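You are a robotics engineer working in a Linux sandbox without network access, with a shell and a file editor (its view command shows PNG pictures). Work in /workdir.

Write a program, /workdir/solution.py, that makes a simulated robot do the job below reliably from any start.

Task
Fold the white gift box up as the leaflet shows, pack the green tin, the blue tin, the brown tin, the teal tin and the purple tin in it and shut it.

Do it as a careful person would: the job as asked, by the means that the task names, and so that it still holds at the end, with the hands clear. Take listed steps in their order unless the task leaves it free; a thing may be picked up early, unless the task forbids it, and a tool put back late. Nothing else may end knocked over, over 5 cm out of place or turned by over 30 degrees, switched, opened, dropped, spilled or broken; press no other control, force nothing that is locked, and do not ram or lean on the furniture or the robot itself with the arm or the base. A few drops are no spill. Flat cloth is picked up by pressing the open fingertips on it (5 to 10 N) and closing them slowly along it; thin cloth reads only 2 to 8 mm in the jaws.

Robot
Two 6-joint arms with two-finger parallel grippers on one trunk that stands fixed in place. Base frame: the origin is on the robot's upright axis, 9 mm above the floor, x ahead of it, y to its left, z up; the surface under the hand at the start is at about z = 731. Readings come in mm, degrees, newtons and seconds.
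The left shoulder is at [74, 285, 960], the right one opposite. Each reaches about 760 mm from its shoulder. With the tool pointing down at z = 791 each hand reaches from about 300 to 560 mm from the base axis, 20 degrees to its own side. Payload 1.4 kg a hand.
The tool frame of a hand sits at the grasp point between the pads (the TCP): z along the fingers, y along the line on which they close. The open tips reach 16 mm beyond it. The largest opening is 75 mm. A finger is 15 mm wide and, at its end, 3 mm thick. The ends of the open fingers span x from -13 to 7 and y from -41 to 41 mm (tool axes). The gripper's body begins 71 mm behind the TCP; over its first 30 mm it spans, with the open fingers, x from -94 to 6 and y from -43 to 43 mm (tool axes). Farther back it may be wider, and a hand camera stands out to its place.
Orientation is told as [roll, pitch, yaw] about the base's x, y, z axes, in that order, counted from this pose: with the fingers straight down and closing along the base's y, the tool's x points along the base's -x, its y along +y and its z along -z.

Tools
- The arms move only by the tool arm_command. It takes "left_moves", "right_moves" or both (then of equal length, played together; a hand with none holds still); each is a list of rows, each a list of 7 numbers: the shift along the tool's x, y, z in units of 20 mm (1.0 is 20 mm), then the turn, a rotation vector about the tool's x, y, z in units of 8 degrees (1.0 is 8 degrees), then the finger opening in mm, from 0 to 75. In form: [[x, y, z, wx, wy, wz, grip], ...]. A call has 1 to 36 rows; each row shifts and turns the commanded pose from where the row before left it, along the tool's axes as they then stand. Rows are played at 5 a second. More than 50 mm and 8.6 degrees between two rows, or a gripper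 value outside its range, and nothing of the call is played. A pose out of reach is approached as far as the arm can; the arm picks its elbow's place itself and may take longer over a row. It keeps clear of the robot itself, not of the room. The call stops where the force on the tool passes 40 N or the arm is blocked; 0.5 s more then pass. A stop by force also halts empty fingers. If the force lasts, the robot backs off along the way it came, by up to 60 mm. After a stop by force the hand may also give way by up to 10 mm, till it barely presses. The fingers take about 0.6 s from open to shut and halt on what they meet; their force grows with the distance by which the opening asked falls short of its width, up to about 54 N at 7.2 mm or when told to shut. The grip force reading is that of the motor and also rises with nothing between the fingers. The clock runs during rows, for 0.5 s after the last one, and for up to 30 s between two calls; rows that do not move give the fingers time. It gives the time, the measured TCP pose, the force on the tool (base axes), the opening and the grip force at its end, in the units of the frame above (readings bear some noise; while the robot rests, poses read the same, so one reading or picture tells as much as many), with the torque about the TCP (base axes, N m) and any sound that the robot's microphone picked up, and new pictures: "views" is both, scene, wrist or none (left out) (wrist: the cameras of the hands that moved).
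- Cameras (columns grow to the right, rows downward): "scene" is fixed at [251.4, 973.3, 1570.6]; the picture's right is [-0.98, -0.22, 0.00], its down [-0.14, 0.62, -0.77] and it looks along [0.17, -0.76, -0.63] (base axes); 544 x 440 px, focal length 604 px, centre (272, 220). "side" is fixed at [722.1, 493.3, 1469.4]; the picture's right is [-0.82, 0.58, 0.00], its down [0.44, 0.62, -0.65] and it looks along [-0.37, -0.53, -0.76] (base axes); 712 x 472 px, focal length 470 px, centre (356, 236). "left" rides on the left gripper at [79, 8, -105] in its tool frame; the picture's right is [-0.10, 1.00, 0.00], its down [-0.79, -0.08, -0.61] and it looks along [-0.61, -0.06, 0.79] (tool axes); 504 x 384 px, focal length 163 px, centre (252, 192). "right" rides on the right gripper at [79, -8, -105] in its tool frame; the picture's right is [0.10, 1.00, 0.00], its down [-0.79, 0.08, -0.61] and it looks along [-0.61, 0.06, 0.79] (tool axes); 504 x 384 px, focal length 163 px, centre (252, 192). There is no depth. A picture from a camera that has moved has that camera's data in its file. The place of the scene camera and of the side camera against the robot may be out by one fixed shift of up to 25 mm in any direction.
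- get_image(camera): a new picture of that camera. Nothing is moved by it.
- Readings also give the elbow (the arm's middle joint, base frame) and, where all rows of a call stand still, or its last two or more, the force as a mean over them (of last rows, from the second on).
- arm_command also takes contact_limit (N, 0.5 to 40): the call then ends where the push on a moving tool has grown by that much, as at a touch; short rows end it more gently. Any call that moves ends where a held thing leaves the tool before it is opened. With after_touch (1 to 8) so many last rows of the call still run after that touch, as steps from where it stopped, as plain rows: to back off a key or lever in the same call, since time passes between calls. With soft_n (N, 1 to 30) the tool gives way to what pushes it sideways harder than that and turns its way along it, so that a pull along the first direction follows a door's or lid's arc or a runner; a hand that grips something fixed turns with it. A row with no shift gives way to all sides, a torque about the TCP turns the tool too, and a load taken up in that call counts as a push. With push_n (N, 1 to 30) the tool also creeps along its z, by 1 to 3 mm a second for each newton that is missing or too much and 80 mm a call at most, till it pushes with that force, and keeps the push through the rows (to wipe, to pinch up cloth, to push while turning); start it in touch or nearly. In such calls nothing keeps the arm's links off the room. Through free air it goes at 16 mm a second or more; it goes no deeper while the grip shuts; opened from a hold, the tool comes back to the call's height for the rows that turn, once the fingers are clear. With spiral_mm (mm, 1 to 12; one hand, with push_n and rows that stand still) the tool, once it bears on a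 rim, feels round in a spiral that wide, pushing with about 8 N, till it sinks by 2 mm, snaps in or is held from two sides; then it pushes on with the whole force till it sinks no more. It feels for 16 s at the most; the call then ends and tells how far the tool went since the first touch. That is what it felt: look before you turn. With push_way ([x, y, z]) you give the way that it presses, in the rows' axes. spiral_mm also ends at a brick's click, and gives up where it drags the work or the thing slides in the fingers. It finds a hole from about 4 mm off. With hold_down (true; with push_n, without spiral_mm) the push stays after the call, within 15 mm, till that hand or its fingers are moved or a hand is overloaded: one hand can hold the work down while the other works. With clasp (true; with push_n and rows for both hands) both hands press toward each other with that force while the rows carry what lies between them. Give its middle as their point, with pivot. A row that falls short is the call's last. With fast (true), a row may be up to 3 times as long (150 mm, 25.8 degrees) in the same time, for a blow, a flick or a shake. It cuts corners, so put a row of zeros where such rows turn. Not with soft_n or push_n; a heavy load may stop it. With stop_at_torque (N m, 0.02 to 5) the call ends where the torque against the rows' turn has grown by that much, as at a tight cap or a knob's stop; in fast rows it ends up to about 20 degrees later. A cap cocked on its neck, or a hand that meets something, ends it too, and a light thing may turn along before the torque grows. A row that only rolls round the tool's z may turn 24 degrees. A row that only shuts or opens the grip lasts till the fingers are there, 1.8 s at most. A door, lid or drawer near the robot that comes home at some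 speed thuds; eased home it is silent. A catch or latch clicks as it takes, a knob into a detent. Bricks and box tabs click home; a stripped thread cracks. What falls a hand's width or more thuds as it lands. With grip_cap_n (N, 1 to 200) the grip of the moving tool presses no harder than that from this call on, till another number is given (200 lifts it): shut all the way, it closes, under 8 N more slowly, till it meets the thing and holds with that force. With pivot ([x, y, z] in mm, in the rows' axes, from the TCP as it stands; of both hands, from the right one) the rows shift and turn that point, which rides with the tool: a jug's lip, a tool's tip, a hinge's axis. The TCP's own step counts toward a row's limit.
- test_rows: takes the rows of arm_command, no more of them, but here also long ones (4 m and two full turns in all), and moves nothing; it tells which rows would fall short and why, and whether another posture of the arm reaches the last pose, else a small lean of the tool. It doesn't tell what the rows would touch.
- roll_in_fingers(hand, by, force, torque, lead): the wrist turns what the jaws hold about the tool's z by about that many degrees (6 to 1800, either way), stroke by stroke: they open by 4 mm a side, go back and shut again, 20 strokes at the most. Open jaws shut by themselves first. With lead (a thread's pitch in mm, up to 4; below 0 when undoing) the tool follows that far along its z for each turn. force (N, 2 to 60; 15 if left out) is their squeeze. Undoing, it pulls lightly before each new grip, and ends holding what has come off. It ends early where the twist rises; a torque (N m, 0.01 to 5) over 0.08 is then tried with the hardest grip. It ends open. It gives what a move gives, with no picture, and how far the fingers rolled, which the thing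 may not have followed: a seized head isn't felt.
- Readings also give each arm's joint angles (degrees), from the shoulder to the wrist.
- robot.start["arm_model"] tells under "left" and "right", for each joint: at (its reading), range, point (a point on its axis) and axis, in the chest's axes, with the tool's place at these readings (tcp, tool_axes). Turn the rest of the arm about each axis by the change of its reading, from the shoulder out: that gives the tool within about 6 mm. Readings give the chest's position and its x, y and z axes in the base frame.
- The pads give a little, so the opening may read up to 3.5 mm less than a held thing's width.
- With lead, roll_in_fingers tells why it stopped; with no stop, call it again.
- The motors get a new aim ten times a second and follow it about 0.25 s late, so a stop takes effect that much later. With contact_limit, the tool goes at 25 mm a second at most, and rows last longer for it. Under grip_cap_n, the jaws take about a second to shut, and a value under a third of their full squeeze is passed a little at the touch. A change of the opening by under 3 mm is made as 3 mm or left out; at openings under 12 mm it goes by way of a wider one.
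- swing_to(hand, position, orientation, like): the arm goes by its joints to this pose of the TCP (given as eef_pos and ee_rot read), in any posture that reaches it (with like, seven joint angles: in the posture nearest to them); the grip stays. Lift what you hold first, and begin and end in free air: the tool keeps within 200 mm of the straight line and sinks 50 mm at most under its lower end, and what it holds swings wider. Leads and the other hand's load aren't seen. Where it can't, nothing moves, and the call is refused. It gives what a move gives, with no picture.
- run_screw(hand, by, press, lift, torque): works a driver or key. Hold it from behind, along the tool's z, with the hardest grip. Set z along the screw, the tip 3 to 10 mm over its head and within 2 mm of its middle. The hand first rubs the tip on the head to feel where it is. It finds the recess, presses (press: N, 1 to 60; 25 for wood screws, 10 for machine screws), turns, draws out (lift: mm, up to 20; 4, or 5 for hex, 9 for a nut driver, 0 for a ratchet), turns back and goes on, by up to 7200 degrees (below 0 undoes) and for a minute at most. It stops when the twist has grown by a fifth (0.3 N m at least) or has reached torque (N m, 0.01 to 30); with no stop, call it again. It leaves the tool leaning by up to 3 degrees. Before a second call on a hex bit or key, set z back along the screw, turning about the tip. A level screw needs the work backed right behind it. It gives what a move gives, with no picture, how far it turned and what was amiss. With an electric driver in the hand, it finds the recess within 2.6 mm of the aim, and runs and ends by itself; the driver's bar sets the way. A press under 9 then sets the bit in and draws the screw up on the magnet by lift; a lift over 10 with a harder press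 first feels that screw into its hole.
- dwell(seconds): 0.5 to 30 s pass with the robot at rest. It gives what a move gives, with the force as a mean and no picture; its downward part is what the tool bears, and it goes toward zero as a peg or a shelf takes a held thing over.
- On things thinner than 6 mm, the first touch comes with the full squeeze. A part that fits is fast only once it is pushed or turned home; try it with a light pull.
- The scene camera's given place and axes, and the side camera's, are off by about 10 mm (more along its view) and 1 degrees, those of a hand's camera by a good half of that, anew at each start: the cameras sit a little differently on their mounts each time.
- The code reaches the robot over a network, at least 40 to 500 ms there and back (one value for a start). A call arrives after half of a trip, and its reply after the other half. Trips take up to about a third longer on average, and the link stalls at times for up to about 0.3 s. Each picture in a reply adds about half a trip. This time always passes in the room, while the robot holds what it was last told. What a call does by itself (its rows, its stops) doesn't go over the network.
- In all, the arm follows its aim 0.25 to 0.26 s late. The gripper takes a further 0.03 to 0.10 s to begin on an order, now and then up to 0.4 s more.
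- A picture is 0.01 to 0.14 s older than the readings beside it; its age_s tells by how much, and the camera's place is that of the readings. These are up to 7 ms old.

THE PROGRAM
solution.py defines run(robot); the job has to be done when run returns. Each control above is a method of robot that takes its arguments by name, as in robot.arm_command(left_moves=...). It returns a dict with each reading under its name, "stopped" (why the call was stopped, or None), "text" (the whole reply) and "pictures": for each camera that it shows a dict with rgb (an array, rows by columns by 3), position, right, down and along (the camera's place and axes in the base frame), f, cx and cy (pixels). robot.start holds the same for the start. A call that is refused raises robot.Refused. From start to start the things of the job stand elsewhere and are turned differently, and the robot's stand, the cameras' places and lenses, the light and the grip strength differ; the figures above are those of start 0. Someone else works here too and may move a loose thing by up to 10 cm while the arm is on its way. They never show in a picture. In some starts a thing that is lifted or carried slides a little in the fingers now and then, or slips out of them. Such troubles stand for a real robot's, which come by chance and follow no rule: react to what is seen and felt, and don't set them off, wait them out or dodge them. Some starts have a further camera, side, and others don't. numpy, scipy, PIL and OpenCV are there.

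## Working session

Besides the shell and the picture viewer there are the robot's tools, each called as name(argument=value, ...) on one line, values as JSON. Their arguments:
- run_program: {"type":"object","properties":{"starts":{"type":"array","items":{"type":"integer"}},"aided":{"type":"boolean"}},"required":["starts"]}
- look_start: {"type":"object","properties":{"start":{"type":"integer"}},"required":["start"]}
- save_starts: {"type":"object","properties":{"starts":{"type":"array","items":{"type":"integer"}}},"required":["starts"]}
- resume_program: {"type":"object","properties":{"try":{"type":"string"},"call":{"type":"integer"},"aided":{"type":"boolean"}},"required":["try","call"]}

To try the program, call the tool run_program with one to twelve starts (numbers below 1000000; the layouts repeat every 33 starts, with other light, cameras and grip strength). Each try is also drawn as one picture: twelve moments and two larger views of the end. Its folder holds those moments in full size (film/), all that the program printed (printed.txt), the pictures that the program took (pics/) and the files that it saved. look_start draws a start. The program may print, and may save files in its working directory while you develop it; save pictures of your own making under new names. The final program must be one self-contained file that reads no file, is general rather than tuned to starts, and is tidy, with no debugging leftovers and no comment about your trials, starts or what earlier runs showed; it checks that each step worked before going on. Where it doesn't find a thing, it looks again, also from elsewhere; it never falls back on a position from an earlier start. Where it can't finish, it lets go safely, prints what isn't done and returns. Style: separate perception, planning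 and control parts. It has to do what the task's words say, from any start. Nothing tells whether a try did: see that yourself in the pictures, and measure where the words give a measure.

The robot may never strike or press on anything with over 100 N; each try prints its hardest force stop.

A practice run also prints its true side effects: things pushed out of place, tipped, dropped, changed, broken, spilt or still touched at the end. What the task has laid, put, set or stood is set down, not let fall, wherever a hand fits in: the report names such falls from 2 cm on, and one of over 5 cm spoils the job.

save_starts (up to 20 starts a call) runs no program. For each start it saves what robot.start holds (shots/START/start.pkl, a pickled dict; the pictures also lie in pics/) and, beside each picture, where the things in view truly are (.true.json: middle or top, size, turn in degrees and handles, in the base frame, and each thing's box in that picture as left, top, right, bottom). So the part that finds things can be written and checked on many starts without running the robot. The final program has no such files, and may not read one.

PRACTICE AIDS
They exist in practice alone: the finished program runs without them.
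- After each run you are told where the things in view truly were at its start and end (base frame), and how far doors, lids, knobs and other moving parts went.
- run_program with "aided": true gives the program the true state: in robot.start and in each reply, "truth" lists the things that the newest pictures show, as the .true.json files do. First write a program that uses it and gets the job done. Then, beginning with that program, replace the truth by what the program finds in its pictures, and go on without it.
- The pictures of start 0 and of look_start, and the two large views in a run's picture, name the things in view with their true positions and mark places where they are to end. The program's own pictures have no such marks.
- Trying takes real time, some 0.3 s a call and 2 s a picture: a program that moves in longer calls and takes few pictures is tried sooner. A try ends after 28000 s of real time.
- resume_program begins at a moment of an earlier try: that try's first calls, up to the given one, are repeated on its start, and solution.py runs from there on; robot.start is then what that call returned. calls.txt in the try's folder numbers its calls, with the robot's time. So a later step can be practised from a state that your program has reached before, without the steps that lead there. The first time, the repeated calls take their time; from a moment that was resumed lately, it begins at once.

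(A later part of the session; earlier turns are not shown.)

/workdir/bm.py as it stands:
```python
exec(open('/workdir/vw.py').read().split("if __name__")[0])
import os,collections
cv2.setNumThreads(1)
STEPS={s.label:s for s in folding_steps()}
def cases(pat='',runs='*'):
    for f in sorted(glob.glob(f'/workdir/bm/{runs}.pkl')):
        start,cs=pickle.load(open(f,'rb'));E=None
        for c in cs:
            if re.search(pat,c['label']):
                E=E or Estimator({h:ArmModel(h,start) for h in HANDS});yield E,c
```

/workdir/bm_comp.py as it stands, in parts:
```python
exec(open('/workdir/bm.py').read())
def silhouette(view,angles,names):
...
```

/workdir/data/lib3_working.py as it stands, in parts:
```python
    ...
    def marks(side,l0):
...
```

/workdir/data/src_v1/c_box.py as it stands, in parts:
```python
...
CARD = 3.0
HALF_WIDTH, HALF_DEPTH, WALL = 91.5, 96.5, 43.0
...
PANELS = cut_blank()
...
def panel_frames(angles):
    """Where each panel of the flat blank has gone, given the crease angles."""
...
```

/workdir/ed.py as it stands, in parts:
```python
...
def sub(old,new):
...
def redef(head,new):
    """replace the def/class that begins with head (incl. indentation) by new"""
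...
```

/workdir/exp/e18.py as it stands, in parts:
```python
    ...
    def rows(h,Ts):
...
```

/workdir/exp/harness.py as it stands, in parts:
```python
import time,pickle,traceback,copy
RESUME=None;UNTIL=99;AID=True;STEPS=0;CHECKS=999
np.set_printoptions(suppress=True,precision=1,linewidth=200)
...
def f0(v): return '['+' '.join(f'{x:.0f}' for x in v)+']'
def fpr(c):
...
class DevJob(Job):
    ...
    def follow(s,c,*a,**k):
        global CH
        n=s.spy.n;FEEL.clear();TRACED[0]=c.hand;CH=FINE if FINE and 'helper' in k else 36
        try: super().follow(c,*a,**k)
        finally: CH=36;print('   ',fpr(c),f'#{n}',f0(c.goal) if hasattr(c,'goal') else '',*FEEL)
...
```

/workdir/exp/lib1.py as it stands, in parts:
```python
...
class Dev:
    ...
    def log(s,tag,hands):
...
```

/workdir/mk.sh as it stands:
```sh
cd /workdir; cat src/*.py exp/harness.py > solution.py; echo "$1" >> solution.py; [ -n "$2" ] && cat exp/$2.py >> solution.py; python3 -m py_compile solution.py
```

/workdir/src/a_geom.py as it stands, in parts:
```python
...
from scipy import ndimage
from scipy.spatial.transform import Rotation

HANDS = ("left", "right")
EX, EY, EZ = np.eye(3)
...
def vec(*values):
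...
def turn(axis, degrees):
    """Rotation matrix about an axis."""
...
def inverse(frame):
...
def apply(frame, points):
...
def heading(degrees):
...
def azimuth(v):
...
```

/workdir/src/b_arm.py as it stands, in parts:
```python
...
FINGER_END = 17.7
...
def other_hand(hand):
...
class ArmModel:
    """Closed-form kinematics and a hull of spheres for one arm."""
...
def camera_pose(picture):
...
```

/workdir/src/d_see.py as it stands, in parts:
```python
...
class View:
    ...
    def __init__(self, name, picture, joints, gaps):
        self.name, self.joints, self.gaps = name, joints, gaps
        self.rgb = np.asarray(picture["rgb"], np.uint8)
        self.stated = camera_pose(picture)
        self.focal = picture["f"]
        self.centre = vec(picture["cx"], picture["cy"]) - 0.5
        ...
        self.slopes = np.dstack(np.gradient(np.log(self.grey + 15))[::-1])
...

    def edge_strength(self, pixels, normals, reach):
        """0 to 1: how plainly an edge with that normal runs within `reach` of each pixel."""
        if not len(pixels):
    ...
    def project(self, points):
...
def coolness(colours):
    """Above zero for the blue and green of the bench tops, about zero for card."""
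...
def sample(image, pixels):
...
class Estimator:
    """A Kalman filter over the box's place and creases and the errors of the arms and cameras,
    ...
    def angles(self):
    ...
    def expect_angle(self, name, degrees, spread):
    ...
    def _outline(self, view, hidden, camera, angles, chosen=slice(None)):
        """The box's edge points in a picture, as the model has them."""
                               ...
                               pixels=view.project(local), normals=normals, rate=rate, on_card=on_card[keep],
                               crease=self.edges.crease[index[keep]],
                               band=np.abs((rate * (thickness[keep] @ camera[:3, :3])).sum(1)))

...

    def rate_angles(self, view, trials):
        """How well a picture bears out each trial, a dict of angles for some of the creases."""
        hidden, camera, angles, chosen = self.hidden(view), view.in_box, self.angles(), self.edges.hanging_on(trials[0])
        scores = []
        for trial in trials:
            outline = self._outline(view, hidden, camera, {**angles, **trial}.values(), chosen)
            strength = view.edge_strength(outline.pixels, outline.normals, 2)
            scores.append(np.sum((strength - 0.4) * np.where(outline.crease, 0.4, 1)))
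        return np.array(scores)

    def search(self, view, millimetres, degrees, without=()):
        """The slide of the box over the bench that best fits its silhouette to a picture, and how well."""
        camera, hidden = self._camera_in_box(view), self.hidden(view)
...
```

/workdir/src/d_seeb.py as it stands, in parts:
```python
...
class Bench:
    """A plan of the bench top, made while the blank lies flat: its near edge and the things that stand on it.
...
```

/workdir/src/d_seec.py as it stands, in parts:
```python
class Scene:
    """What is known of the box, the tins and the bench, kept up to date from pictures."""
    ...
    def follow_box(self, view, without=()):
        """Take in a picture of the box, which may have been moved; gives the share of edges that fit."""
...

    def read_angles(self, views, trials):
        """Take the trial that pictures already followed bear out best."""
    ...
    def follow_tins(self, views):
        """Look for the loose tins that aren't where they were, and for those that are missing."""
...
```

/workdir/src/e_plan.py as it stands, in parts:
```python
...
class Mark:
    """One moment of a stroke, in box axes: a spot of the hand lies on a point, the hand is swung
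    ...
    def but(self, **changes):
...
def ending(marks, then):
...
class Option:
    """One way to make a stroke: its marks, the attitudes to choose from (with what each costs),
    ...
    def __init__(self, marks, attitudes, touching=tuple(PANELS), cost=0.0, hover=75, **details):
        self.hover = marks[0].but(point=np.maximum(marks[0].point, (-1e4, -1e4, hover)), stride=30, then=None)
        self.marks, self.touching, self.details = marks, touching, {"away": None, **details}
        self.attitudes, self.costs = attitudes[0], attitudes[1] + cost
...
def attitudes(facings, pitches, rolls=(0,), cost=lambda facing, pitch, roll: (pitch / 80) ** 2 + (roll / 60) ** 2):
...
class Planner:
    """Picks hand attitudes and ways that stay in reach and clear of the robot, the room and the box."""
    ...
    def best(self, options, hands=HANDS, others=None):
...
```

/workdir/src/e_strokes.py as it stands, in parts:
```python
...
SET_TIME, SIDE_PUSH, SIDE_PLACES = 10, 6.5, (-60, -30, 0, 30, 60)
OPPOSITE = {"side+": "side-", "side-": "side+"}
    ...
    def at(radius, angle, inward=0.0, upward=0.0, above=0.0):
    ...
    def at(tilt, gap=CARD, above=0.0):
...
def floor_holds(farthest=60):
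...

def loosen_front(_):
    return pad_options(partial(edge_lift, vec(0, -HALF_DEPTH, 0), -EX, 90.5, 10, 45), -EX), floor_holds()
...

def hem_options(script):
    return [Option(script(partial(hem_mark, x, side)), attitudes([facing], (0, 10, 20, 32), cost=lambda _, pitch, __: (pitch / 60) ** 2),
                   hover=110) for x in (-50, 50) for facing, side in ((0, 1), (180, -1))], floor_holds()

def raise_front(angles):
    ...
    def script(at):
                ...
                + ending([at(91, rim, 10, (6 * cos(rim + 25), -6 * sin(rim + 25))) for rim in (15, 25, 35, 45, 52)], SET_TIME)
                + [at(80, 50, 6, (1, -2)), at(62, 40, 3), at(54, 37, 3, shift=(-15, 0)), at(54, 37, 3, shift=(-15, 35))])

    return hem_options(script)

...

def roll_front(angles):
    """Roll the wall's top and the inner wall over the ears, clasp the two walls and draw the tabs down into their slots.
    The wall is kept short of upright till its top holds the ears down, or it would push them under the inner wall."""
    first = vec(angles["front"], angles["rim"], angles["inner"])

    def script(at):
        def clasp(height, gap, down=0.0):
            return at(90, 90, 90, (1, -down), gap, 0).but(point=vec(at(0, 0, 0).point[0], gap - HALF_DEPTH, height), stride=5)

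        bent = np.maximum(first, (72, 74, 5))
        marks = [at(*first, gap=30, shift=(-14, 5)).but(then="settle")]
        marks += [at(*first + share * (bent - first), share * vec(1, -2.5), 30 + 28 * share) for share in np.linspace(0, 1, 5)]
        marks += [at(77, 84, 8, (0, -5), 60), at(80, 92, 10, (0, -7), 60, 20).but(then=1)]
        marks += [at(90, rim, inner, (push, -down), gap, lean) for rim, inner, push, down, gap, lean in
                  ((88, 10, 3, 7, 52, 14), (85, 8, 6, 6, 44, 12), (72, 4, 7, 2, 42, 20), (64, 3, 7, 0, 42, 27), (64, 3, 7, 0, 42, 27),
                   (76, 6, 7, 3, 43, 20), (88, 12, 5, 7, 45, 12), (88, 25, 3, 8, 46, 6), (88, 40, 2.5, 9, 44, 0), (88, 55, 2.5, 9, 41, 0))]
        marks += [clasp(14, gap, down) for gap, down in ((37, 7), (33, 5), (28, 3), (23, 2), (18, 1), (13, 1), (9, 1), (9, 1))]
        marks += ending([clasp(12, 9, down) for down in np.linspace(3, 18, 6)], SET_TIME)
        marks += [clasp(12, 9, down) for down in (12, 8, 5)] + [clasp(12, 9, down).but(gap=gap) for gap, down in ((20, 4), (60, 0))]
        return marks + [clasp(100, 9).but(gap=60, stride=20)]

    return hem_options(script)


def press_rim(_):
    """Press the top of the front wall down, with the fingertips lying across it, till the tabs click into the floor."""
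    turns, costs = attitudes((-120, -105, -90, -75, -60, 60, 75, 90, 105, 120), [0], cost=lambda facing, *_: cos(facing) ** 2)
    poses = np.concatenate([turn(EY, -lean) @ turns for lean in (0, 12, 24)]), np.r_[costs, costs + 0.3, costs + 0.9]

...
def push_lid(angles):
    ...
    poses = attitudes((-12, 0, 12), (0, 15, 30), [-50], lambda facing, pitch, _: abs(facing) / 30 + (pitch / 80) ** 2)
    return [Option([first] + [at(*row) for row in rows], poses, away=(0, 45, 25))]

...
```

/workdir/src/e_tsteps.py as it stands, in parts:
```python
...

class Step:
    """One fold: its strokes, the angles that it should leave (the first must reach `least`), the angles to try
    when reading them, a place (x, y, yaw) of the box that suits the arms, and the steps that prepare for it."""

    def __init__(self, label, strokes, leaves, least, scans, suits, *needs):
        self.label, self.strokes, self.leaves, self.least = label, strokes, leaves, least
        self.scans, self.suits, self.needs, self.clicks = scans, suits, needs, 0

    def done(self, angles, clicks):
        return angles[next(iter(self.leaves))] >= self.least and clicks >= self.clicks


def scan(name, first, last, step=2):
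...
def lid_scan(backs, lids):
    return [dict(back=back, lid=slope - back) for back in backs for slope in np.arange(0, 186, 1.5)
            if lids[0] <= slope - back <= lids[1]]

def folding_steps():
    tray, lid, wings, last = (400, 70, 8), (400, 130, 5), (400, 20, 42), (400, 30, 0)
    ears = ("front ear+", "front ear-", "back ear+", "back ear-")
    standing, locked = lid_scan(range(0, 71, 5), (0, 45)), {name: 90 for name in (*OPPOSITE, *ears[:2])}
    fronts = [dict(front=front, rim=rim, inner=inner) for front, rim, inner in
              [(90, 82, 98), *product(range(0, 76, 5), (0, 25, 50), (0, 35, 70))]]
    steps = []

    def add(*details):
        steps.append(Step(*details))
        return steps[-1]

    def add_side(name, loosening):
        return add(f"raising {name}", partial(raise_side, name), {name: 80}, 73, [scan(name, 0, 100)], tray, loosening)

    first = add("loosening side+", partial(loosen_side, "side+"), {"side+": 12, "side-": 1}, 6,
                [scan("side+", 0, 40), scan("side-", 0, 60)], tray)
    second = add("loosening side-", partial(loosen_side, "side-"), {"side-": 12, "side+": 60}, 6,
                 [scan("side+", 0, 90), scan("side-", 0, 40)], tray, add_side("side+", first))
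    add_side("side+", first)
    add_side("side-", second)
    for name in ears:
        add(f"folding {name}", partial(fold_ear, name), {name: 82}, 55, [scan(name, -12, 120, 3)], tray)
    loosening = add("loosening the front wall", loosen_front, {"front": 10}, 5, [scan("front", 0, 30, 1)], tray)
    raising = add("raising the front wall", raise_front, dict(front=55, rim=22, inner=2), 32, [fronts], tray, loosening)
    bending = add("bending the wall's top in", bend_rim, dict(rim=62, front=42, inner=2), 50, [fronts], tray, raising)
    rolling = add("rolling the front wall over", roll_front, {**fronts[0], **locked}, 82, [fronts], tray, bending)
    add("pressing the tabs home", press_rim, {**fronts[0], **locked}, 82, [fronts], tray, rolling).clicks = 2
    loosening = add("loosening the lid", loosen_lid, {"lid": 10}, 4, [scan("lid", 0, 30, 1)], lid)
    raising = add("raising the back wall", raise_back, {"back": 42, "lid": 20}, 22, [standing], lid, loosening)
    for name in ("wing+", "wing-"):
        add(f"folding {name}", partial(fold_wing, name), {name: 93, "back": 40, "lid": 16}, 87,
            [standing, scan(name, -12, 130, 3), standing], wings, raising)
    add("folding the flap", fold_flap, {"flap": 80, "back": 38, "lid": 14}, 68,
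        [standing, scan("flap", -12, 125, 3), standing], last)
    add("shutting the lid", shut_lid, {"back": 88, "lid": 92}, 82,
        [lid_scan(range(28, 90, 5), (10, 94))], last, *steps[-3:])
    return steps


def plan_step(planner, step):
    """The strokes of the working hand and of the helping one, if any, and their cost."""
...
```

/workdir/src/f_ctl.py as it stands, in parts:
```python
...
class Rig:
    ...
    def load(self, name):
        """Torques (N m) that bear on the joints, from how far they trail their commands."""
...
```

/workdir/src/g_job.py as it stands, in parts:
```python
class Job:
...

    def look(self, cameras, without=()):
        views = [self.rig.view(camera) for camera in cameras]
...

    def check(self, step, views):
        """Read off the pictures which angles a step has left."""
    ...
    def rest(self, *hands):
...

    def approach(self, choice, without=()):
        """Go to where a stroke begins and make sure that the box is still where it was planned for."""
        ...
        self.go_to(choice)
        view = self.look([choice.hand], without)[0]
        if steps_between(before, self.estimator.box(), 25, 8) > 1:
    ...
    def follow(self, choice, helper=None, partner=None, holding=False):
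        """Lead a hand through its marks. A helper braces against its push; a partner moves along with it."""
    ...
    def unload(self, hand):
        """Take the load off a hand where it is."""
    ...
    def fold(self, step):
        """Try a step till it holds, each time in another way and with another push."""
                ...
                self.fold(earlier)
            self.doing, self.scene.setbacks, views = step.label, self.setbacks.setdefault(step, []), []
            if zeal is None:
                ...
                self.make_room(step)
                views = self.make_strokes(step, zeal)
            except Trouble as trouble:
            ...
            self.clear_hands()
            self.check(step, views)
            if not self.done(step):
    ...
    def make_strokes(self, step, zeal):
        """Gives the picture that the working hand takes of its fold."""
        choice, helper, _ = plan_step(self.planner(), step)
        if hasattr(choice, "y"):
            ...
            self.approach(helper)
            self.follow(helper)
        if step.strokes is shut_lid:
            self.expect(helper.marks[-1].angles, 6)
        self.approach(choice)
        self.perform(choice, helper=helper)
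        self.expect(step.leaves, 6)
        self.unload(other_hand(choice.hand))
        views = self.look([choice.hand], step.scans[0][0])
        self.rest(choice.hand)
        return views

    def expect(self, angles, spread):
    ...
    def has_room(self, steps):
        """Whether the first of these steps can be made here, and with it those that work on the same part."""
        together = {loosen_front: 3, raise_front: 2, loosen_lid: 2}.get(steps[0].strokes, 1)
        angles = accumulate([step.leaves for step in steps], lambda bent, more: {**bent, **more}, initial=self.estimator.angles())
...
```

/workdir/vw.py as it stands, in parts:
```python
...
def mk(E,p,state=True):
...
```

```bash
cd /workdir && cat > bm_ev.py <<'EOF'
import pickle,numpy as np,itertools
R=pickle.load(open('bmc0.pkl','rb'))+pickle.load(open('bmc1.pkl','rb'))
def feat(t):
    if 'rim' in t: return np.array([t['front'],(t['front']+t['rim']+t['inner'])/2])
    if 'back' in t: return np.array([t['back']/2,t['back']+t['lid']])
    return np.array(list(t.values()),float)
for r in R:
    r['e']=np.array([np.abs(feat(t)-feat(r['truth'])).max() for t in r['trials']]);r['S']=r['C'].sum(0)
def ev(w,show=False):
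    es=[]
    for r in R:
        k=(r['S']@w).argmax();e=r['e'][k]-r['e'].min();es.append(e)
        if show and e>6: print('  ',r['run'],r['n'],r['label'][:14],{k:round(v) for k,v in r['truth'].items()},[int(x) for x in r['trials'][k].values()],np.round(r['q'],1))
    es=np.nan_to_num(es);return (es>6).sum(),(es>3).sum(),np.minimum(es,15).mean()
def W(p,n,a=1,b=1,c=.4,ta=.4,tb=.4,tc=.4,fine=0): return np.array([p,n,a*(1-fine),a*fine,-a*ta,b*(1-fine),b*fine,-b*tb,c*(1-fine),c*fine,-c*tc,0])
if __name__=='__main__':
  print('old',ev(np.eye(12)[11]));print('region',ev(W(1,1,0,0,0)));print('edges',ev(W(0,0)))
  res=sorted((ev(W(p,p*n,1,b,c,ta,tb,tb,f))[::-1],p,n,b,c,ta,tb,f) for p in(.01,.02,.05,.1) for n in (1,2) for b in(.6,1) for c in (.4,1) for ta in(.4,.6) for tb in(.25,.4) for f in (0,1))
  for x in res[:6]: print(x)
  _,p,n,b,c,ta,tb,f=res[0];ev(W(p,p*n,1,b,c,ta,tb,tb,f),1)
EOF
python3 bm_ev.py
```

```text
old (np.int64(38), np.int64(67), np.float64(3.110613207547169))
region (np.int64(68), np.int64(100), np.float64(5.0129716981132075))
edges (np.int64(35), np.int64(74), np.float64(3.021462264150943))
((np.float64(3.004245283018868), np.int64(70), np.int64(34)), 0.01, 1, 0.6, 0.4, 0.6, 0.25, 1)
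((np.float64(3.0139150943396222), np.int64(69), np.int64(35)), 0.01, 1, 0.6, 1, 0.6, 0.4, 1)
((np.float64(3.0146226415094337), np.int64(68), np.int64(34)), 0.01, 1, 0.6, 0.4, 0.6, 0.4, 1)
((np.float64(3.0391509433962263), np.int64(71), np.int64(34)), 0.01, 1, 1, 1, 0.6, 0.4, 1)
((np.float64(3.1007075471698107), np.int64(74), np.int64(35)), 0.01, 1, 1, 0.4, 0.4, 0.25, 1)
((np.float64(3.100943396226415), np.int64(74), np.int64(34)), 0.01, 1, 1, 1, 0.6, 0.25, 1)
   066_start5 47 loosening side {'side+': 43} [52] [1.  1.  0.9 0.9 0.9]
   067_start5 52 loosening side {'side-': 10} [0] [0.9 1.  0.9 0.9 1. ]
   068_start1 77 loosening side {'side+': 51} [60] [0.8 0.9 0.9 1.  1. ]
   068_start5 59 loosening side {'side+': 49} [62] [0.8 1.  0.8 0.9 0.9]
   070_start1 127 loosening side {'side+': 72} [82] [0.8 1.  0.9 0.9 1. ]
   070_start1 127 loosening side {'side-': 15} [0] [0.7 1.  0.9 0.9 0.9]
   070_start2 187 loosening side {'side+': 52} [64] [0.8 1.  0.9 1.  0.7]
   070_start5 133 loosening side {'side-': 18} [2] [0.6 1.  0.9 0.9 1. ]
   071_start5 129 loosening side {'side-': 13} [2] [0.3 1.  0.9 0.9 1. ]
   078_start5 957 shutting the l {'back': 38, 'lid': 39} [90, 90] [0.4 0.9 0.9 1.  0.9]
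   081_start14 70 loosening side {'side+': 12} [0] [0.5 1.  0.9 0.9 1. ]
   081_start14 136 loosening side {'side+': 74} [82] [0.5 0.9 0.9 0.9 1. ]
   081_start14 136 loosening side {'side-': 16} [0] [0.6 1.  0.9 0.9 1. ]
   081_start2 68 loosening side {'side+': 12} [2] [0.7 1.  0.9 1.  0.8]
   081_start2 166 loosening side {'side+': 75} [82] [0.5 0.9 0.9 1.  0.9]
   081_start2 616 rolling the fr {'front': 57, 'rim': 70, 'inner': 61} [90, 82, 98] [0.8 1.  0.9 1.  0.7]
   065_start5 30 loosening side {'side+': 13} [2] [0.6 1.  0.9 1.  1. ]
   066_start5 64 loosening side {'side+': 44} [32] [0.4 1.  0.9 0.9 0.9]
   066_start5 64 loosening side {'side-': 16} [0] [0.6 1.  0.9 0.9 1. ]
   067_start5 77 loosening side {'side-': 18} [2] [0.5 1.  0.9 1.  1. ]
   068_start1 50 loosening side {'side+': 14} [6] [0.6 1.  0.9 1.  1. ]
   070_start2 149 loosening side {'side+': 12} [2] [0.6 1.  0.9 1.  0.8]
   076_start5 874 shutting the l {'back': 22, 'lid': 53} [90, 90] [0.3 0.9 0.2 0.  0.8]
   077_start5 935 folding the fl {'flap': 52} [96] [0.3 0.9 0.9 0.8 0.9]
   078_start5 1012 shutting the l {'back': 47, 'lid': 46} [40, 23] [0.  0.1 0.  0.8]
   081_start0 140 loosening side {'side+': 12} [0] [0.5 1.  0.7 0.9 0.9]
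   081_start0 206 loosening side {'side+': 74} [82] [0.5 1.  0.7 0.9 0.9]
   081_start0 206 loosening side {'side-': 16} [4] [0.3 1.  0.7 0.9 0.9]
   081_start17 50 loosening side {'side+': 12} [4] [0.5 1.  0.9 1.  1. ]
   081_start17 114 loosening side {'side-': 14} [4] [0.2 1.  0.9 0.9 0.9]
   081_start2 104 raising side+ {'side+': 28} [42] [0.9 1.  0.9 1.  0.7]
   081_start4 218 loosening side {'side-': 13} [2] [0.7 0.9 0.8 0.9 0.8]
   081_start4 522 rolling the fr {'front': 56, 'rim': 36, 'inner': 41} [75, 44, 0] [0.9 0.7 0.9 0.4]
   088_start1 561 rolling the fr {'front': 53, 'rim': 14, 'inner': 75} [75, 55, 0] [0.5 1.  0.8 0.9 1. ]
```

```bash
cd /workdir && cat > bm_ev2.py <<'EOF'
from bm_ev import *
for mode in (0,1):
  for r in R:
    keep=np.array(r['q'])>.6
    work=len(set(r['names']))<len(r['names'])
    if work and (mode or 'loosening side' in r['label']): keep[0]=False
    r['S']=r['C'][keep].sum(0)
  print('old',*ev(np.eye(12)[11]),'region',*ev(W(1,1,0,0,0)),'edges',*ev(W(0,0)))
  res=sorted((tuple(map(float,np.round(ev(W(p,p*n,1,b,c,ta,tb,tb,f))[::-1],2))),p,n,b,c,ta,tb,f) for p in(0,.01,.02,.05,.1) for n in (1,2) for b in(.6,1) for c in (.4,1) for ta in(.4,.6) for tb in(.25,.4) for f in (0,1))
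  for x in res[:3]+[x for x in res if x[1]==0][:2]: print(x)
  _,p,n,b,c,ta,tb,f=res[0];ev(W(p,p*n,1,b,c,ta,tb,tb,f),1)
print('old');ev(np.eye(12)[11],1)
EOF
python3 bm_ev2.py
```

```text
old 20 48 2.3804245283018868 region 28 59 2.9339622641509435 edges 10 43 1.7931603773584905
((1.29, 29.0, 4.0), 0.02, 1, 0.6, 0.4, 0.6, 0.25, 1)
((1.3, 31.0, 4.0), 0.01, 1, 0.6, 0.4, 0.6, 0.25, 1)
((1.31, 29.0, 4.0), 0.01, 1, 0.6, 0.4, 0.6, 0.4, 1)
((1.55, 33.0, 6.0), 0, 1, 0.6, 0.4, 0.6, 0.4, 1)
((1.55, 33.0, 6.0), 0, 2, 0.6, 0.4, 0.6, 0.4, 1)
   081_start2 616 rolling the fr {'front': 57, 'rim': 70, 'inner': 61} [90, 82, 98] [0.8 1.  0.9 1.  0.7]
   077_start5 935 folding the fl {'flap': 52} [33] [0.3 0.9 0.9 0.8 0.9]
   078_start5 1012 shutting the l {'back': 47, 'lid': 46} [20, 37] [0.  0.1 0.  0.8]
   081_start2 104 raising side+ {'side+': 28} [44] [0.9 1.  0.9 1.  0.7]
old 28 63 2.931367924528302 region 39 64 3.501650943396226 edges 12 48 2.098349056603774
((1.15, 24.0, 3.0), 0.05, 1, 0.6, 1, 0.4, 0.4, 1)
((1.23, 25.0, 4.0), 0.1, 1, 0.6, 1, 0.4, 0.4, 1)
((1.23, 26.0, 4.0), 0.05, 1, 0.6, 0.4, 0.4, 0.25, 1)
((1.71, 37.0, 7.0), 0, 1, 0.6, 0.4, 0.6, 0.4, 1)
((1.71, 37.0, 7.0), 0, 2, 0.6, 0.4, 0.6, 0.4, 1)
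   081_start2 616 rolling the fr {'front': 57, 'rim': 70, 'inner': 61} [55, 62, 48] [0.8 1.  0.9 1.  0.7]
   077_start5 935 folding the fl {'flap': 52} [33] [0.3 0.9 0.9 0.8 0.9]
   078_start5 1012 shutting the l {'back': 47, 'lid': 46} [20, 37] [0.  0.1 0.  0.8]
old
   067_start5 177 folding front  {'front ear+': 83} [92] [1.  0.9 0.9 0.9 0.9]
   070_start1 127 loosening side {'side-': 15} [8] [0.7 1.  0.9 0.9 0.9]
   075_start5 451 pressing the t {'front': 89, 'rim': 89, 'inner': 90} [30, 62, 59] [1. 1. 1. 1. 1.]
   075_start5 689 folding the fl {'flap': 66} [57] [0.8 0.9 0.9 1.  0.9]
   077_start5 880 folding wing- {'wing-': 93} [66] [0.8 0.9 1.  1.  0.8]
   077_start5 969 folding the fl {'flap': 52} [42] [0.7 0.9 0.8 0.8 0.9]
   080_start5 905 folding the fl {'flap': 79} [-9] [0.8 0.9 0.9 0.9 0.9]
   081_start14 136 loosening side {'side-': 16} [26] [0.6 1.  0.9 0.9 1. ]
   081_start14 383 rolling the fr {'front': 56, 'rim': 44, 'inner': 2} [50, 62, 26] [0.9 1.  0.9 0.9 1. ]
   081_start17 248 folding back e {'back ear-': 81} [-4] [1.  1.  1.  0.9 1. ]
   081_start2 616 rolling the fr {'front': 57, 'rim': 70, 'inner': 61} [50, 62, 48] [0.8 1.  0.9 1.  0.7]
   086_start1 612 rolling the fr {'front': 26, 'rim': 58, 'inner': 14} [35, 62, 4] [0.9 0.9 0.8 1.  1. ]
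   067_start2 30 loosening side {'side-': 0} [10] [1.  1.  0.9 1.  0.9]
   067_start5 193 folding front  {'front ear-': 85} [4] [1.  1.  0.9 0.9 0.9]
   068_start5 181 folding front  {'front ear-': 82} [0] [0.9 1.  0.9 0.9 0.9]
   068_start5 215 folding back e {'back ear-': 83} [-8] [0.9 1.  0.9 1.  1. ]
   070_start2 149 loosening side {'side+': 12} [26] [0.6 1.  0.9 1.  0.8]
   075_start5 372 raising the fr {'front': 54, 'rim': 23, 'inner': 2} [45, 33, 0] [0.9 1.  1.  0.9 0.9]
   075_start5 434 rolling the fr {'front': 90, 'rim': 71, 'inner': 108} [85, 62, 59] [0.9 1.  1.  1.  1. ]
   077_start5 935 folding the fl {'flap': 52} [36] [0.3 0.9 0.9 0.8 0.9]
   078_start5 884 folding the fl {'flap': 3} [-12] [0.9 1.  1.  0.9]
   078_start5 884 folding the fl {'back': 40, 'lid': 16} [90, 93] [0.9 1.  1.  0.9]
   078_start5 1012 shutting the l {'back': 47, 'lid': 46} [20, 37] [0.  0.1 0.  0.8]
   081_start2 104 raising side+ {'side+': 28} [36] [0.9 1.  0.9 1.  0.7]
   081_start4 454 raising the fr {'front': 54, 'rim': 19, 'inner': 2} [45, 33, 0] [0.8 0.8 0.8 0.9 0.9]
   081_start4 522 rolling the fr {'front': 56, 'rim': 36, 'inner': 41} [60, 62, 26] [0.9 0.7 0.9 0.4]
   086_start1 550 rolling the fr {'front': 55, 'rim': 58, 'inner': 14} [45, 62, 26] [0.9 1.  0.8 1.  0.9]
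   089_start1 559 rolling the fr {'front': 90, 'rim': 70, 'inner': 107} [85, 62, 59] [0.9 1.  1.  1.  1. ]
```

```bash
cd /workdir && cp -r src src_bak_089 && python3 - <<'EOF'
exec(open('/workdir/ed.py').read())
redef('    def edge_strength(', '''
    def edge_evidence(self, pixels, normals):
        """How plainly edges with these normals run through the pixels; edges that coincide count once."""
        if not len(pixels):
            return 0.0
        offsets = np.arange(-2, 3)
        slopes = sample(self.slopes, pixels[:, None] + offsets[:, None] * normals[:, None])
        across = np.abs((slopes * normals[:, None]).sum(-1))
        along = np.abs((slopes * (normals[:, None, ::-1] * (1, -1))).sum(-1))
        plain = np.maximum(0, across - 2 * along) ** 2
        strength = (plain / (plain + 0.02 ** 2) * (1 - offsets ** 2 / 8)).max(1)
        crowd = (np.exp(-np.minimum(cdist(pixels, pixels, "sqeuclidean") / 12, 20)) * (normals @ normals.T) ** 2).sum(1)
        return np.sum((strength - 0.4) / crowd)

    def likeness(self, like, unlike):
        """-1 to 1 for each pixel: how much its colour is that within one mask rather than that within another."""
        bins = (40 * np.clip(10 * np.log(self.grey + 15) - 27, 0, 29).astype(int)
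                + np.clip(60 * coolness(self.colour) + 15, 0, 39).astype(int))
        a, b = (ndimage.gaussian_filter(np.bincount(bins[mask], minlength=1200).reshape(30, 40) / max(1, mask.sum()), (2, 0.8))
                for mask in (like, unlike))
        return ((a - b) / (a + b + 1e-3)).ravel()[bins]

    def silhouette(self, angles):
        mask, to_camera = np.zeros(self.grey.shape, np.uint8), inverse(self.in_box)
        for name, frame in panel_frames(angles).items():
            faces = self.project(apply(to_camera @ frame, PANELS[name].outline + vec([EZ], [-EZ]) * CARD / 2))
            for corners in np.round(16 * np.clip(faces, -2e3, 2e3)).astype(np.int32):
                cv2.fillPoly(mask, [corners], 1, shift=4)
        return mask > 0
''')
sub("from scipy.spatial.transform","from scipy.spatial.distance import cdist\nfrom scipy.spatial.transform")
redef('    def rate_angles(', '''
    def rate_angles(self, view, trials):
        """How well a picture's edges and colours bear out each trial, a dict of angles for some of the creases."""
        hidden, trials = self.hidden(view), [{**self.angles(), **trial} for trial in trials]
        shapes, shown = [view.silhouette(angles) for angles in trials], hidden == 0
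        sure, possible = np.all(shapes, 0), ndimage.maximum_filter(np.any(shapes, 0), 5)
        card = view.likeness(ndimage.minimum_filter(sure, 5) & shown, ndimage.maximum_filter(possible, 45) & ~possible & shown)
        card *= shown & ~ndimage.maximum_filter(sure, 3)
        outlines = (self._outline(view, hidden, view.in_box, angles.values()) for angles in trials)
        return np.array([view.edge_evidence(outline.pixels, outline.normals) + 0.06 * card[shape].sum()
                         for outline, shape in zip(outlines, shapes)])
''')
sub('''
                               crease=self.edges.crease[index[keep]],''','')
sub('''        self.stated = camera_pose(picture)
''','''        self.stated, self.in_box = camera_pose(picture), None
''')
redef('    def read_angles(', '''
    def read_angles(self, views, scans):
        """Find the box by its other parts, then take from each list of trials the one that the pictures bear out best."""
        unsure = scans[0][0]
        misfits = [view for view in views if self.follow_box(view, unsure) < 0.6]
        fitting = [view for view in views if view not in misfits or self.follow_box(view, unsure) > 0.6]
        for trials in scans:
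            scores = sum(self.estimator.rate_angles(view, trials) for view in fitting or views)
            for name, angle in trials[scores.argmax()].items():
                self.estimator.expect_angle(name, angle, 3)
        for view in views:
            self.follow_box(view)
''')
redef('    def look(self','''
    def look(self, cameras):
        views = [self.rig.view(camera) for camera in cameras]
        for view in views:
            self.scene.follow_box(view)
        return views
''')
redef('    def check(self','''
    def check(self, step):
        """Read off the pictures which angles a step has left."""
        views = [self.rig.view(camera) for camera in self.cameras]
        self.scene.read_angles(views, step.scans)
        self.scene.follow_tins(views)
''')
sub("def approach(self, choice, without=()):","def approach(self, choice):")
sub("self.look([choice.hand], without)[0]","self.look([choice.hand])[0]")
sub("self.doing, self.scene.setbacks, views = step.label, self.setbacks.setdefault(step, []), []","self.doing, self.scene.setbacks = step.label, self.setbacks.setdefault(step, [])")
sub("views = self.make_strokes(step, zeal)","self.make_strokes(step, zeal)")
sub("self.check(step, views)","self.check(step)")
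sub('''        """Gives the picture that the working hand takes of its fold."""
''','')
sub('''            self.follow(helper)
        if step.strokes is shut_lid:
            self.expect(helper.marks[-1].angles, 6)
''','''            self.follow(helper)
            self.expect(helper.bends, 6)
''')
sub('''        self.unload(other_hand(choice.hand))
        views = self.look([choice.hand], step.scans[0][0])
        self.rest(choice.hand)
        return views
''','''        self.unload(other_hand(choice.hand))
        self.rest(choice.hand)
''')
sub('{"away": None, **details}','{"away": None, "bends": {}, **details}')
sub('''    return [Option([first] + [at(*row) for row in rows], poses, away=(0, 45, 25))]''','''    return [Option([first] + [at(*row) for row in rows], poses, away=(0, 45, 25), bends=at(*rows[-1]).angles)]''')
redef('class Step:','''
class Step:
    """One fold: its strokes, the angles that it should leave and those that it must reach, the lists of angles to try
    when reading them, a place (x, y, yaw) of the box that suits the arms, and the steps that prepare for it."""

    def __init__(self, label, strokes, leaves, least, scans, suits, *needs):
        self.label, self.strokes, self.leaves, self.least = label, strokes, leaves, dict(zip(leaves, least))
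        self.scans, self.suits, self.needs, self.clicks = scans, suits, needs, 0

    def done(self, angles, clicks):
        return all(angles[name] >= angle for name, angle in self.least.items()) and clicks >= self.clicks
''')
sub("np.arange(0, 186, 1.5)","range(0, 185, 2)")
redef('def folding_steps','''
def folding_steps():
    tray, lid, wings, last = (400, 70, 8), (400, 130, 5), (400, 20, 42), (400, 30, 0)
    ears = ("front ear+", "front ear-", "back ear+", "back ear-")
    hem, standing = dict(front=90, inner=98, rim=82), lid_scan(range(0, 71, 7), (0, 45))
    locked = {**hem, **dict.fromkeys((*OPPOSITE, *ears[:2]), 90)}
    fronts = [[hem] + [dict(front=front, rim=min(bend, 62), inner=max(bend - 62, 0))
                       for front, bend in product(range(0, 81, 5), range(0, 135, 11))]] + [scan(name, 56, 92) for name in OPPOSITE]
    steps = []

    def add(*details):
        steps.append(Step(*details))
        return steps[-1]

    def add_side(name, least, loosening):
        return add(f"raising {name}", partial(raise_side, name), {name: 80}, [least], [scan(name, 0, 100)], tray, loosening)

    first = add("loosening side+", partial(loosen_side, "side+"), {"side+": 12, "side-": 1}, [6],
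                [scan("side+", 0, 40), scan("side-", 0, 60)], tray)
    second = add("loosening side-", partial(loosen_side, "side-"), {"side-": 12, "side+": 74}, [6],
                 [scan("side-", 0, 40), scan("side+", 0, 90)], tray, add_side("side+", 70, first))
    add_side("side+", 78, first)
    add_side("side-", 77, second)
    for name in ears:
        add(f"folding {name}", partial(fold_ear, name), {name: 82}, [65], [scan(name, -12, 120, 3)], tray)
    loosening = add("loosening the front wall", loosen_front, {"front": 10}, [5], [scan("front", 0, 30, 1)], tray)
    raising = add("raising the front wall", raise_front, dict(front=55, rim=22, inner=2), [32], fronts, tray, loosening)
    bending = add("bending the wall's top in", bend_rim, dict(rim=62, front=42, inner=2), [48], fronts, tray, raising)
    rolling = add("rolling the front wall over", roll_front, locked, [82, 82], fronts, tray, bending)
    add("pressing the tabs home", press_rim, locked, [82, 82], fronts, tray, rolling).clicks = 2
    loosening = add("loosening the lid", loosen_lid, {"lid": 10}, [4], [scan("lid", 0, 30, 1)], lid)
    raising = add("raising the back wall", raise_back, {"back": 42, "lid": 20}, [22], [standing], lid, loosening)
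    for name in ("wing+", "wing-"):
        add(f"folding {name}", partial(fold_wing, name), {name: 93, "back": 40, "lid": 16}, [87],
            [standing, scan(name, -12, 130, 3)], wings, raising)
    add("folding the flap", fold_flap, {"flap": 80, "back": 38, "lid": 14}, [68], [standing, scan("flap", -12, 125, 3)], last)
    add("shutting the lid", shut_lid, {"back": 88, "lid": 92}, [82, 85],
        [lid_scan(range(18, 91, 8), (10, 94))], last, *steps[-3:])
    return steps
''')
sub("{loosen_front: 3, raise_front: 2, loosen_lid: 2}","{loosen_front: 4, raise_front: 3, bend_rim: 2, loosen_lid: 2}")
EOF
cat > bm_live.py <<'EOF'
exec(open('/workdir/bm.py').read())
part=int(sys.argv[1]);seen=collections.Counter();errs=collections.defaultdict(list);t0=time.time();cnt=0
for E,c in cases(*sys.argv[2:]):
    s=STEPS[c['label']];T=c['truth']
    key=(c['run'][4:],c['label'],tuple(round(T.get(k,0)/8) for k in list(s.leaves)[:3]));seen[key]+=1
    if seen[key]>1 or len(seen)%2!=part: continue
    ps=c['views'][c['work']:];vs=[mk(E,p) for p in ps[::-1]][::-1];S=Scene(E);S.loose,S.packed=ps[0]['loose'],ps[0]['packed']
    for k,x in T.items():
        if abs(E.angles()[k]-x)>12: E.expect_angle(k,x,3)
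    for k,x in s.leaves.items(): E.expect_angle(k,x,6)
    S.read_angles(vs,s.scans);a=E.angles();cnt+=1
    ks={k for sc in s.scans for k in sc[0]};d={k:a[k]-T.get(k,a[k]) for k in ks}
    if 'rim' in d: d['rim']+=d.pop('inner')
    if 'back' in d: d['lid']+=d['back']
    for k,x in d.items(): errs[re.sub('[+-]','',k)].append(x)
    if max(map(abs,d.values()))>7: print(c['run'],c['n'],c['label'][:18],*[f'{k}={a[k]:.0f}/{T[k]:.0f}' for k in sorted(ks)])
print(f'{(time.time()-t0)/cnt:.1f}s',*[f'{k}:{np.median(v):.1f}±{np.percentile(np.abs(v-np.median(v)),80):.1f}' for k,v in errs.items()])
EOF
export OMP_NUM_THREADS=1 OPENBLAS_NUM_THREADS=1; time (python3 bm_live.py 0 & python3 bm_live.py 1; wait)
```

```text
071_start5 937 folding the flap back=33/34 flap=84/67 lid=15/15
076_start5 900 shutting the lid back=19/17 lid=25/84
077_start5 880 folding wing- back=38/40 lid=19/16 wing-=84/93
077_start5 969 folding the flap back=24/26 flap=66/52 lid=31/28
078_start5 957 shutting the lid back=30/38 lid=41/39
081_start2 616 rolling the front  front=55/57 inner=47/61 rim=60/70 side+=78/79 side-=82/82
3.4s side:-0.1±1.9 front ear:2.6±1.9 back ear:-1.3±2.2 front:-0.6±1.8 back:-0.7±2.7 lid:0.2±2.4 wing:-1.4±6.3 flap:7.9±10.0 rim:0.7±3.8
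076_start5 926 shutting the lid back=18/20 lid=59/80
078_start5 884 folding the flap back=38/40 flap=12/3 lid=18/16
078_start5 1012 shutting the lid back=90/47 lid=34/46
081_start1 533 rolling the front  front=51/58 inner=49/74 rim=58/30 side+=77/76 side-=80/82
3.5s side:-0.1±1.1 front ear:1.2±4.5 back ear:-0.3±2.0 front:0.0±2.4 lid:0.1±2.7 back:-0.3±2.1 wing:0.9±0.5 rim:-1.6±4.6 flap:1.7±7.2
real	4m30.283s
user	8m41.944s
sys	0m5.273s
```

```bash
cd /workdir && python3 - <<'EOF'
exec(open('/workdir/ed.py').read())
sub('''def loosen_front(_):''','''def wall_grips(angles):
    """Ways to pinch a side wall, stand it upright and bear on it. Its end then stops the front wall."""
    def script(name, y):
        panel = PANELS[name]

        def at(angle, gap=CARD, down=0.0):
            swing = turn(panel.axis, angle - 90)
            return Mark(panel.hinge + swing @ (0, y, 17), (4, 0, FINGER_END), gap, -down * EZ, swing=swing,
                        shut=gap == CARD, angles={name: angle}, stride=20)

        return ([at(angles[name], 45).but(then="settle")] + [at(angles[name], gap) for gap in (28, 15, 8)]
                + ending([at(angles[name])] * 2, "gripped") + [at(89, CARD, down) for down in (6, 12, 18)])

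    poses = attitudes((-90, 90), (0, 15, 30, 42))
    return [Option(script(name, y), poses, cost=y / 150, hover=85, bends={name: 89}) for name in OPPOSITE for y in (-10, 20, 50)]


def loosen_front(_):''')
sub('''hover=110) for x in (-50, 50) for facing, side in ((0, 1), (180, -1))], floor_holds()''','''hover=110) for x in (-50, 50) for facing, side in ((0, 1), (180, -1))]''')
sub('''at(54, 37, 3, shift=(-15, 35))])

    return hem_options(script)''','''at(54, 37, 3, shift=(-15, 35))])

    return hem_options(script), floor_holds()''')
redef('def roll_front(','''
def roll_front(angles):
    """Stand the front wall against a side wall's end with the outer finger, roll its top and the inner wall
    over the ears with the inner finger, clasp the two walls and draw the tabs down into their slots."""
    first = vec(angles["front"], angles["rim"], angles["inner"])

    def script(at):
        def astride(bent, force, slack=0.0):
            bent = np.maximum(first, bent)
            span = (at(*bent).point - apply(panel_frames(dict(front=bent[0]))["front"], (0, -131.5, 0)))[1:]
            lean = np.clip(azimuth(span), 0, 30)
            return at(*bent, force, span @ heading(lean)[:2] - CARD / 2 + slack, lean)

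        def clasp(height, gap, down=0.0):
            return at(90, 90, 90, (1, -down), gap, 0).but(point=vec(at(0, 0, 0).point[0], gap - HALF_DEPTH, height), stride=5)

        marks = [astride((first[0] + share * (90 - first[0]), 0, 0), (4 * share, 0)) for share in np.linspace(0, 1, 6)]
        marks = [marks[0].but(point=marks[0].point + (0, -14, 5), then="settle")] + marks
        marks += [astride((90, rim, inner), (push, -down), slack) for rim, inner, push, down, slack in
                  ((0, 0, 7, 0, 0), (0, 0, 7, 0, 0), (76, 6, 7, 3, 0), (88, 12, 5, 7, 2), (88, 25, 3, 9, 4),
                   (88, 40, 2, 10, 6), (88, 55, 2, 11, 10))]
        marks += [clasp(14, gap, down) for gap, down in ((36, 11), (32, 8), (28, 4), (23, 2), (18, 1), (13, 1), (9, 1), (9, 1))]
        marks += ending([clasp(12, 9, down) for down in np.linspace(3, 18, 6)], SET_TIME)
        marks += [clasp(12, 9, down) for down in (12, 8, 5)] + [clasp(12, 9, down).but(gap=gap) for gap, down in ((20, 4), (60, 0))]
        return marks + [clasp(100, 9).but(gap=60, stride=20)]

    return hem_options(script), wall_grips(angles)
''')
EOF
cat > pl.py <<'EOF'
exec(open('/workdir/dev.py').read())
exec(open('/workdir/exp/harness.py').read().split('class Spy')[0])
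def ck(run,k):
    c=pickle.load(open(f'/workdir/runs/{run}/{k}.ck','rb'));E=Estimator({h:ArmModel(h,c['start']) for h in HANDS});E.state,E.covariance=c['E']
    S=Scene(E);B=S.bench=Bench.__new__(Bench);B.frame=c['frame'];B.distances=c['dist'].astype('f4');S.loose,S.packed=c['tins'];return S,E,c
ST=folding_steps()
if __name__=='__main__' and len(sys.argv)>3:
  for run in sys.argv[3:]:
    S,E,c=ck(run,sys.argv[1]);a=E.angles();print(run,f0(E.part('place')))
    for i in range(int(sys.argv[1]),int(sys.argv[2])+1):
        try: x,h,cost=plan_step(Planner(S,angles=a),ST[i]);print('  ',i,f'{cost:.1f}',fpr(x),'|',h and fpr(h))
        except Trouble as t: print('  ',i,t)
        a={**a,**ST[i].leaves}
EOF
python3 pl.py 11 12 081_start{0,1,2,4,14,17}
```

```text
081_start0 [382 138 729 10]
   11 0.6 r[0 -130](-0,32,-16) | l[0 160](20,-0,0)
   12 0.8 r[-50 -133](-0,10,0) | l[96 50](-90,30,-1)
081_start1 [379 85 729 2]
   11 0.5 r[0 -131](-0,32,-16) | l[0 160](20,-0,0)
   12 0.9 r[50 -133](-0,20,0) | l[-95 50](-90,15,1)
081_start2 [371 -6 740 11]
   11 0.1 r[0 -128](0,10,-16) | l[0 160](60,-0,0)
   12 1.1 r[50 -133](-0,-0,0) | l[-94 50](-90,15,1)
081_start4 [389 30 746 14]
   11 0.2 r[0 -132](-0,20,-16) | l[0 160](40,-0,0)
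   12 0.8 r[-50 -133](-0,10,0) | l[96 50](-90,42,-1)
081_start14 [367 58 732 8]
   11 0.3 r[0 -130](-0,20,-16) | l[0 160](40,-0,0)
   12 1.3 r[50 -133](-0,10,0) | l[-94 50](-90,15,1)
081_start17 [406 11 743 2]
   11 0.3 r[0 -130](-0,20,-16) | l[0 160](40,-0,0)
   12 0.6 r[50 -133](-0,10,0) | l[-95 20](-90,30,1)
```

```bash
cd /workdir && python3 - <<'EOF'
exec(open('/workdir/ed.py').read())
sub("def hem_options(script):","def hem_options(script, places):")
sub("hover=110) for x in (-50, 50) for","hover=110, x=x) for x in places for")
sub("return hem_options(script), floor_holds()","return hem_options(script, (-50, 50)), floor_holds()")
sub("return hem_options(script), wall_grips(angles)","return hem_options(script, (-50, 0, 50)), wall_grips(angles), lambda choice, helper: (abs(choice.x - helper.x) / 110) ** 3")
sub('''cost=y / 150, hover=85, bends={name: 89}) for name in OPPOSITE for y in (-10, 20, 50)]''','''cost=y / 150, hover=85, bends={name: 89}, x=PANELS[name].hinge[0])
            for name in OPPOSITE for y in (-10, 20, 50)]''')
EOF
python3 pl.py 11 12 081_start{0,1,2,4,14,17} | grep -v ' 11 '; grep -n '^11 ' runs/081_start*/printed.txt;  ./mk.sh "RESUME=[('081_start%d'%k,11) for k in (2,4,14,17)];UNTIL=13;CHECKS=3;FINE=0"
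```

```text
081_start0 [382 138 729 10]
   12 1.0 r[50 -133](-0,20,0) | l[96 50](-90,42,-1)
081_start1 [379 85 729 2]
   12 1.3 r[50 -133](-0,20,0) | l[96 50](-90,42,-1)
081_start2 [371 -6 740 11]
   12 1.9 r[50 -133](-0,20,0) | l[96 50](-90,42,-1)
081_start4 [389 30 746 14]
   12 1.1 r[50 -133](-0,20,0) | l[96 50](-90,42,-1)
081_start14 [367 58 732 8]
   12 1.9 r[50 -133](-0,20,0) | l[96 50](-90,42,-1)
   12 1.0 r[-50 -133](-0,10,0) | l[-95 50](-90,42,1)
runs/081_start0/printed.txt:60:11 rolling the front wall over #494
runs/081_start1/printed.txt:54:11 rolling the front wall over #428
runs/081_start14/printed.txt:47:11 rolling the front wall over #346
runs/081_start17/printed.txt:48:11 rolling the front wall over #358
runs/081_start2/printed.txt:61:11 rolling the front wall over #476
runs/081_start4/printed.txt:58:11 rolling the front wall over #454
```

```bash
cd /workdir && sed -i "s/CH=FINE if FINE and 'helper' in k else 36/CH=FINE if FINE and 'helper' in k and re.search(FS,s.doing) else 36/; s/^FINE=0;/FS='';FINE=0;/; s/AID=True;/AID=False;/" exp/harness.py && ./mk.sh "RESUME=[('081_start%d'%k,11) for k in (2,4,14,17)];UNTIL=13;CHECKS=3;FINE=3;FS='roll'"; cat > lg.sh <<'EOF'
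for d in /workdir/runs/$1*; do echo "== $(basename $d)"; grep -v '^ *\.$' $d/printed.txt | sed 's/ box\[[^]]*\] err/ e/' | cut -c1-${W:-170} | grep -E "${2:-.}"; done
EOF
chmod +x lg.sh
```

```text
(no output)
```

resume_program(try="081_start14", call=346, aided=true)

```text
start 14: the program ran to its end; ended at 823 s after 146 calls; force stops 1, the hardest at 54 N; side effects: none; picture: runs/090_start14/film.png
truly, at the start (base frame, mm): white gift box middle [323.0, 41.0, 736.0], turned 13.0 degrees; tin middle [549.0, -232.0, 748.0], turned 150.0 degrees; white gift box inside top [323.0, 43.0, 738.0], turned 13.0 degrees; tin middle [298.0, -249.0, 748.0], turned -148.0 degrees; tin middle [445.0, -188.0, 748.0], turned 1.0 degrees; tin middle [611.0, -139.0, 748.0], turned 53.0 degrees; tin middle [472.0, -290.0, 748.0], turned 2.0 degrees; white gift box left side middle [213.0, 16.0, 736.0], turned to 0.0 degrees (shut 90.0, open 0.0); white gift box front wall middle [349.0, -74.0, 736.0], turned to -0.0 degrees (shut 90.0, open 0.0); white gift box left front ear middle [240.0, -101.0, 736.0], turned to 0.0 degrees (shut 90.0, open 0.0); white gift box wall top middle [355.0, -98.0, 736.0], turned to 0.0 degrees (shut 90.0, open 0.0); driftwood stick middle [301.0, -421.0, 743.0], turned -91.0 degrees; white gift box inner wall middle [360.0, -122.0, 736.0], turned to 0.0 degrees (shut 90.0, open 0.0); white gift box left back ear middle [187.0, 131.0, 736.0], turned to 0.0 degrees (shut 90.0, open 0.0); white gift box back wall middle [297.0, 157.0, 736.0], turned to -0.0 degrees (shut 90.0, open 0.0); driftwood stick middle [361.0, -434.0, 743.0], turned -90.0 degrees
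truly, at the end (base frame, mm): white gift box middle [354.0, 61.0, 736.0], turned 9.0 degrees; tin middle [549.0, -232.0, 748.0], turned 150.0 degrees; white gift box inside top [354.0, 62.0, 738.0], turned 9.0 degrees; tin middle [298.0, -249.0, 748.0], turned -148.0 degrees; tin middle [445.0, -188.0, 748.0], turned 1.0 degrees; tin middle [611.0, -139.0, 748.0], turned 53.0 degrees; tin middle [472.0, -290.0, 748.0], turned 2.0 degrees; driftwood stick middle [301.0, -421.0, 743.0], turned -91.0 degrees; driftwood stick middle [361.0, -434.0, 743.0], turned -90.0 degrees; drag knob middle [241.0, 572.0, 744.0], turned -88.0 degrees; driftwood stick middle [420.0, -407.0, 743.0], turned -86.0 degrees; new spool middle [341.0, 576.0, 755.0], turned -178.0 degrees; driftwood stick middle [482.0, -440.0, 743.0], turned -94.0 degrees; driftwood stick middle [541.0, -418.0, 743.0], turned -87.0 degrees; white gift box lid flap middle [301.0, 396.0, 736.0], turned to 0.1 degrees (shut 90.0, open 0.0); stone tree base middle [432.0, -612.0, 864.0], turned -88.0 degrees
truly, parts that move: white gift box left side turns from 90 (shut) to 0 (open) degrees: 0 at the start, 0 to 136.7 on the way, 81.4 at the end; white gift box front wall turns from 90 (shut) to 0 (open) degrees: -0 at the start, -0 to 95.7 on the way, 44.4 at the end; white gift box left front ear turns from 90 (shut) to 0 (open) degrees: 0 at the start, -4.8 to 136.2 on the way, 80.3 at the end; white gift box wall top turns from 90 (shut) to 0 (open) degrees: 0 at the start, -1.4 to 99.1 on the way, 58.2 at the end; white gift box inner wall turns from 90 (shut) to 0 (open) degrees: 0 at the start, -1 to 12.7 on the way, 1.5 at the end; white gift box left back ear turns from 90 (shut) to 0 (open) degrees: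 0 at the start, -1.4 to 134.4 on the way, 79.1 at the end; white gift box back wall turns from 90 (shut) to 0 (open) degrees: -0 at the start, -0 to 16.5 on the way, 1.6 at the end; white gift box lid turns from 90 (shut) to 0 (open) degrees: 0 at the start, -2 to 0 on the way, -2 at the end
                                                                                                                                                                                                                                                                                                                                                                                                                                                                                                                                                                                                                                                                                                                                                                                                                                                                                                                                                                                                                                                                                                                                                                                                                                                                                                                                                                                                                                                                                                                                                                                                                                                                                                                                                                                                                                                                                                                                                                                                                                                                                                                                                                                          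                                                                                                                                                                                                                                                                                                                                                                                                        .
```

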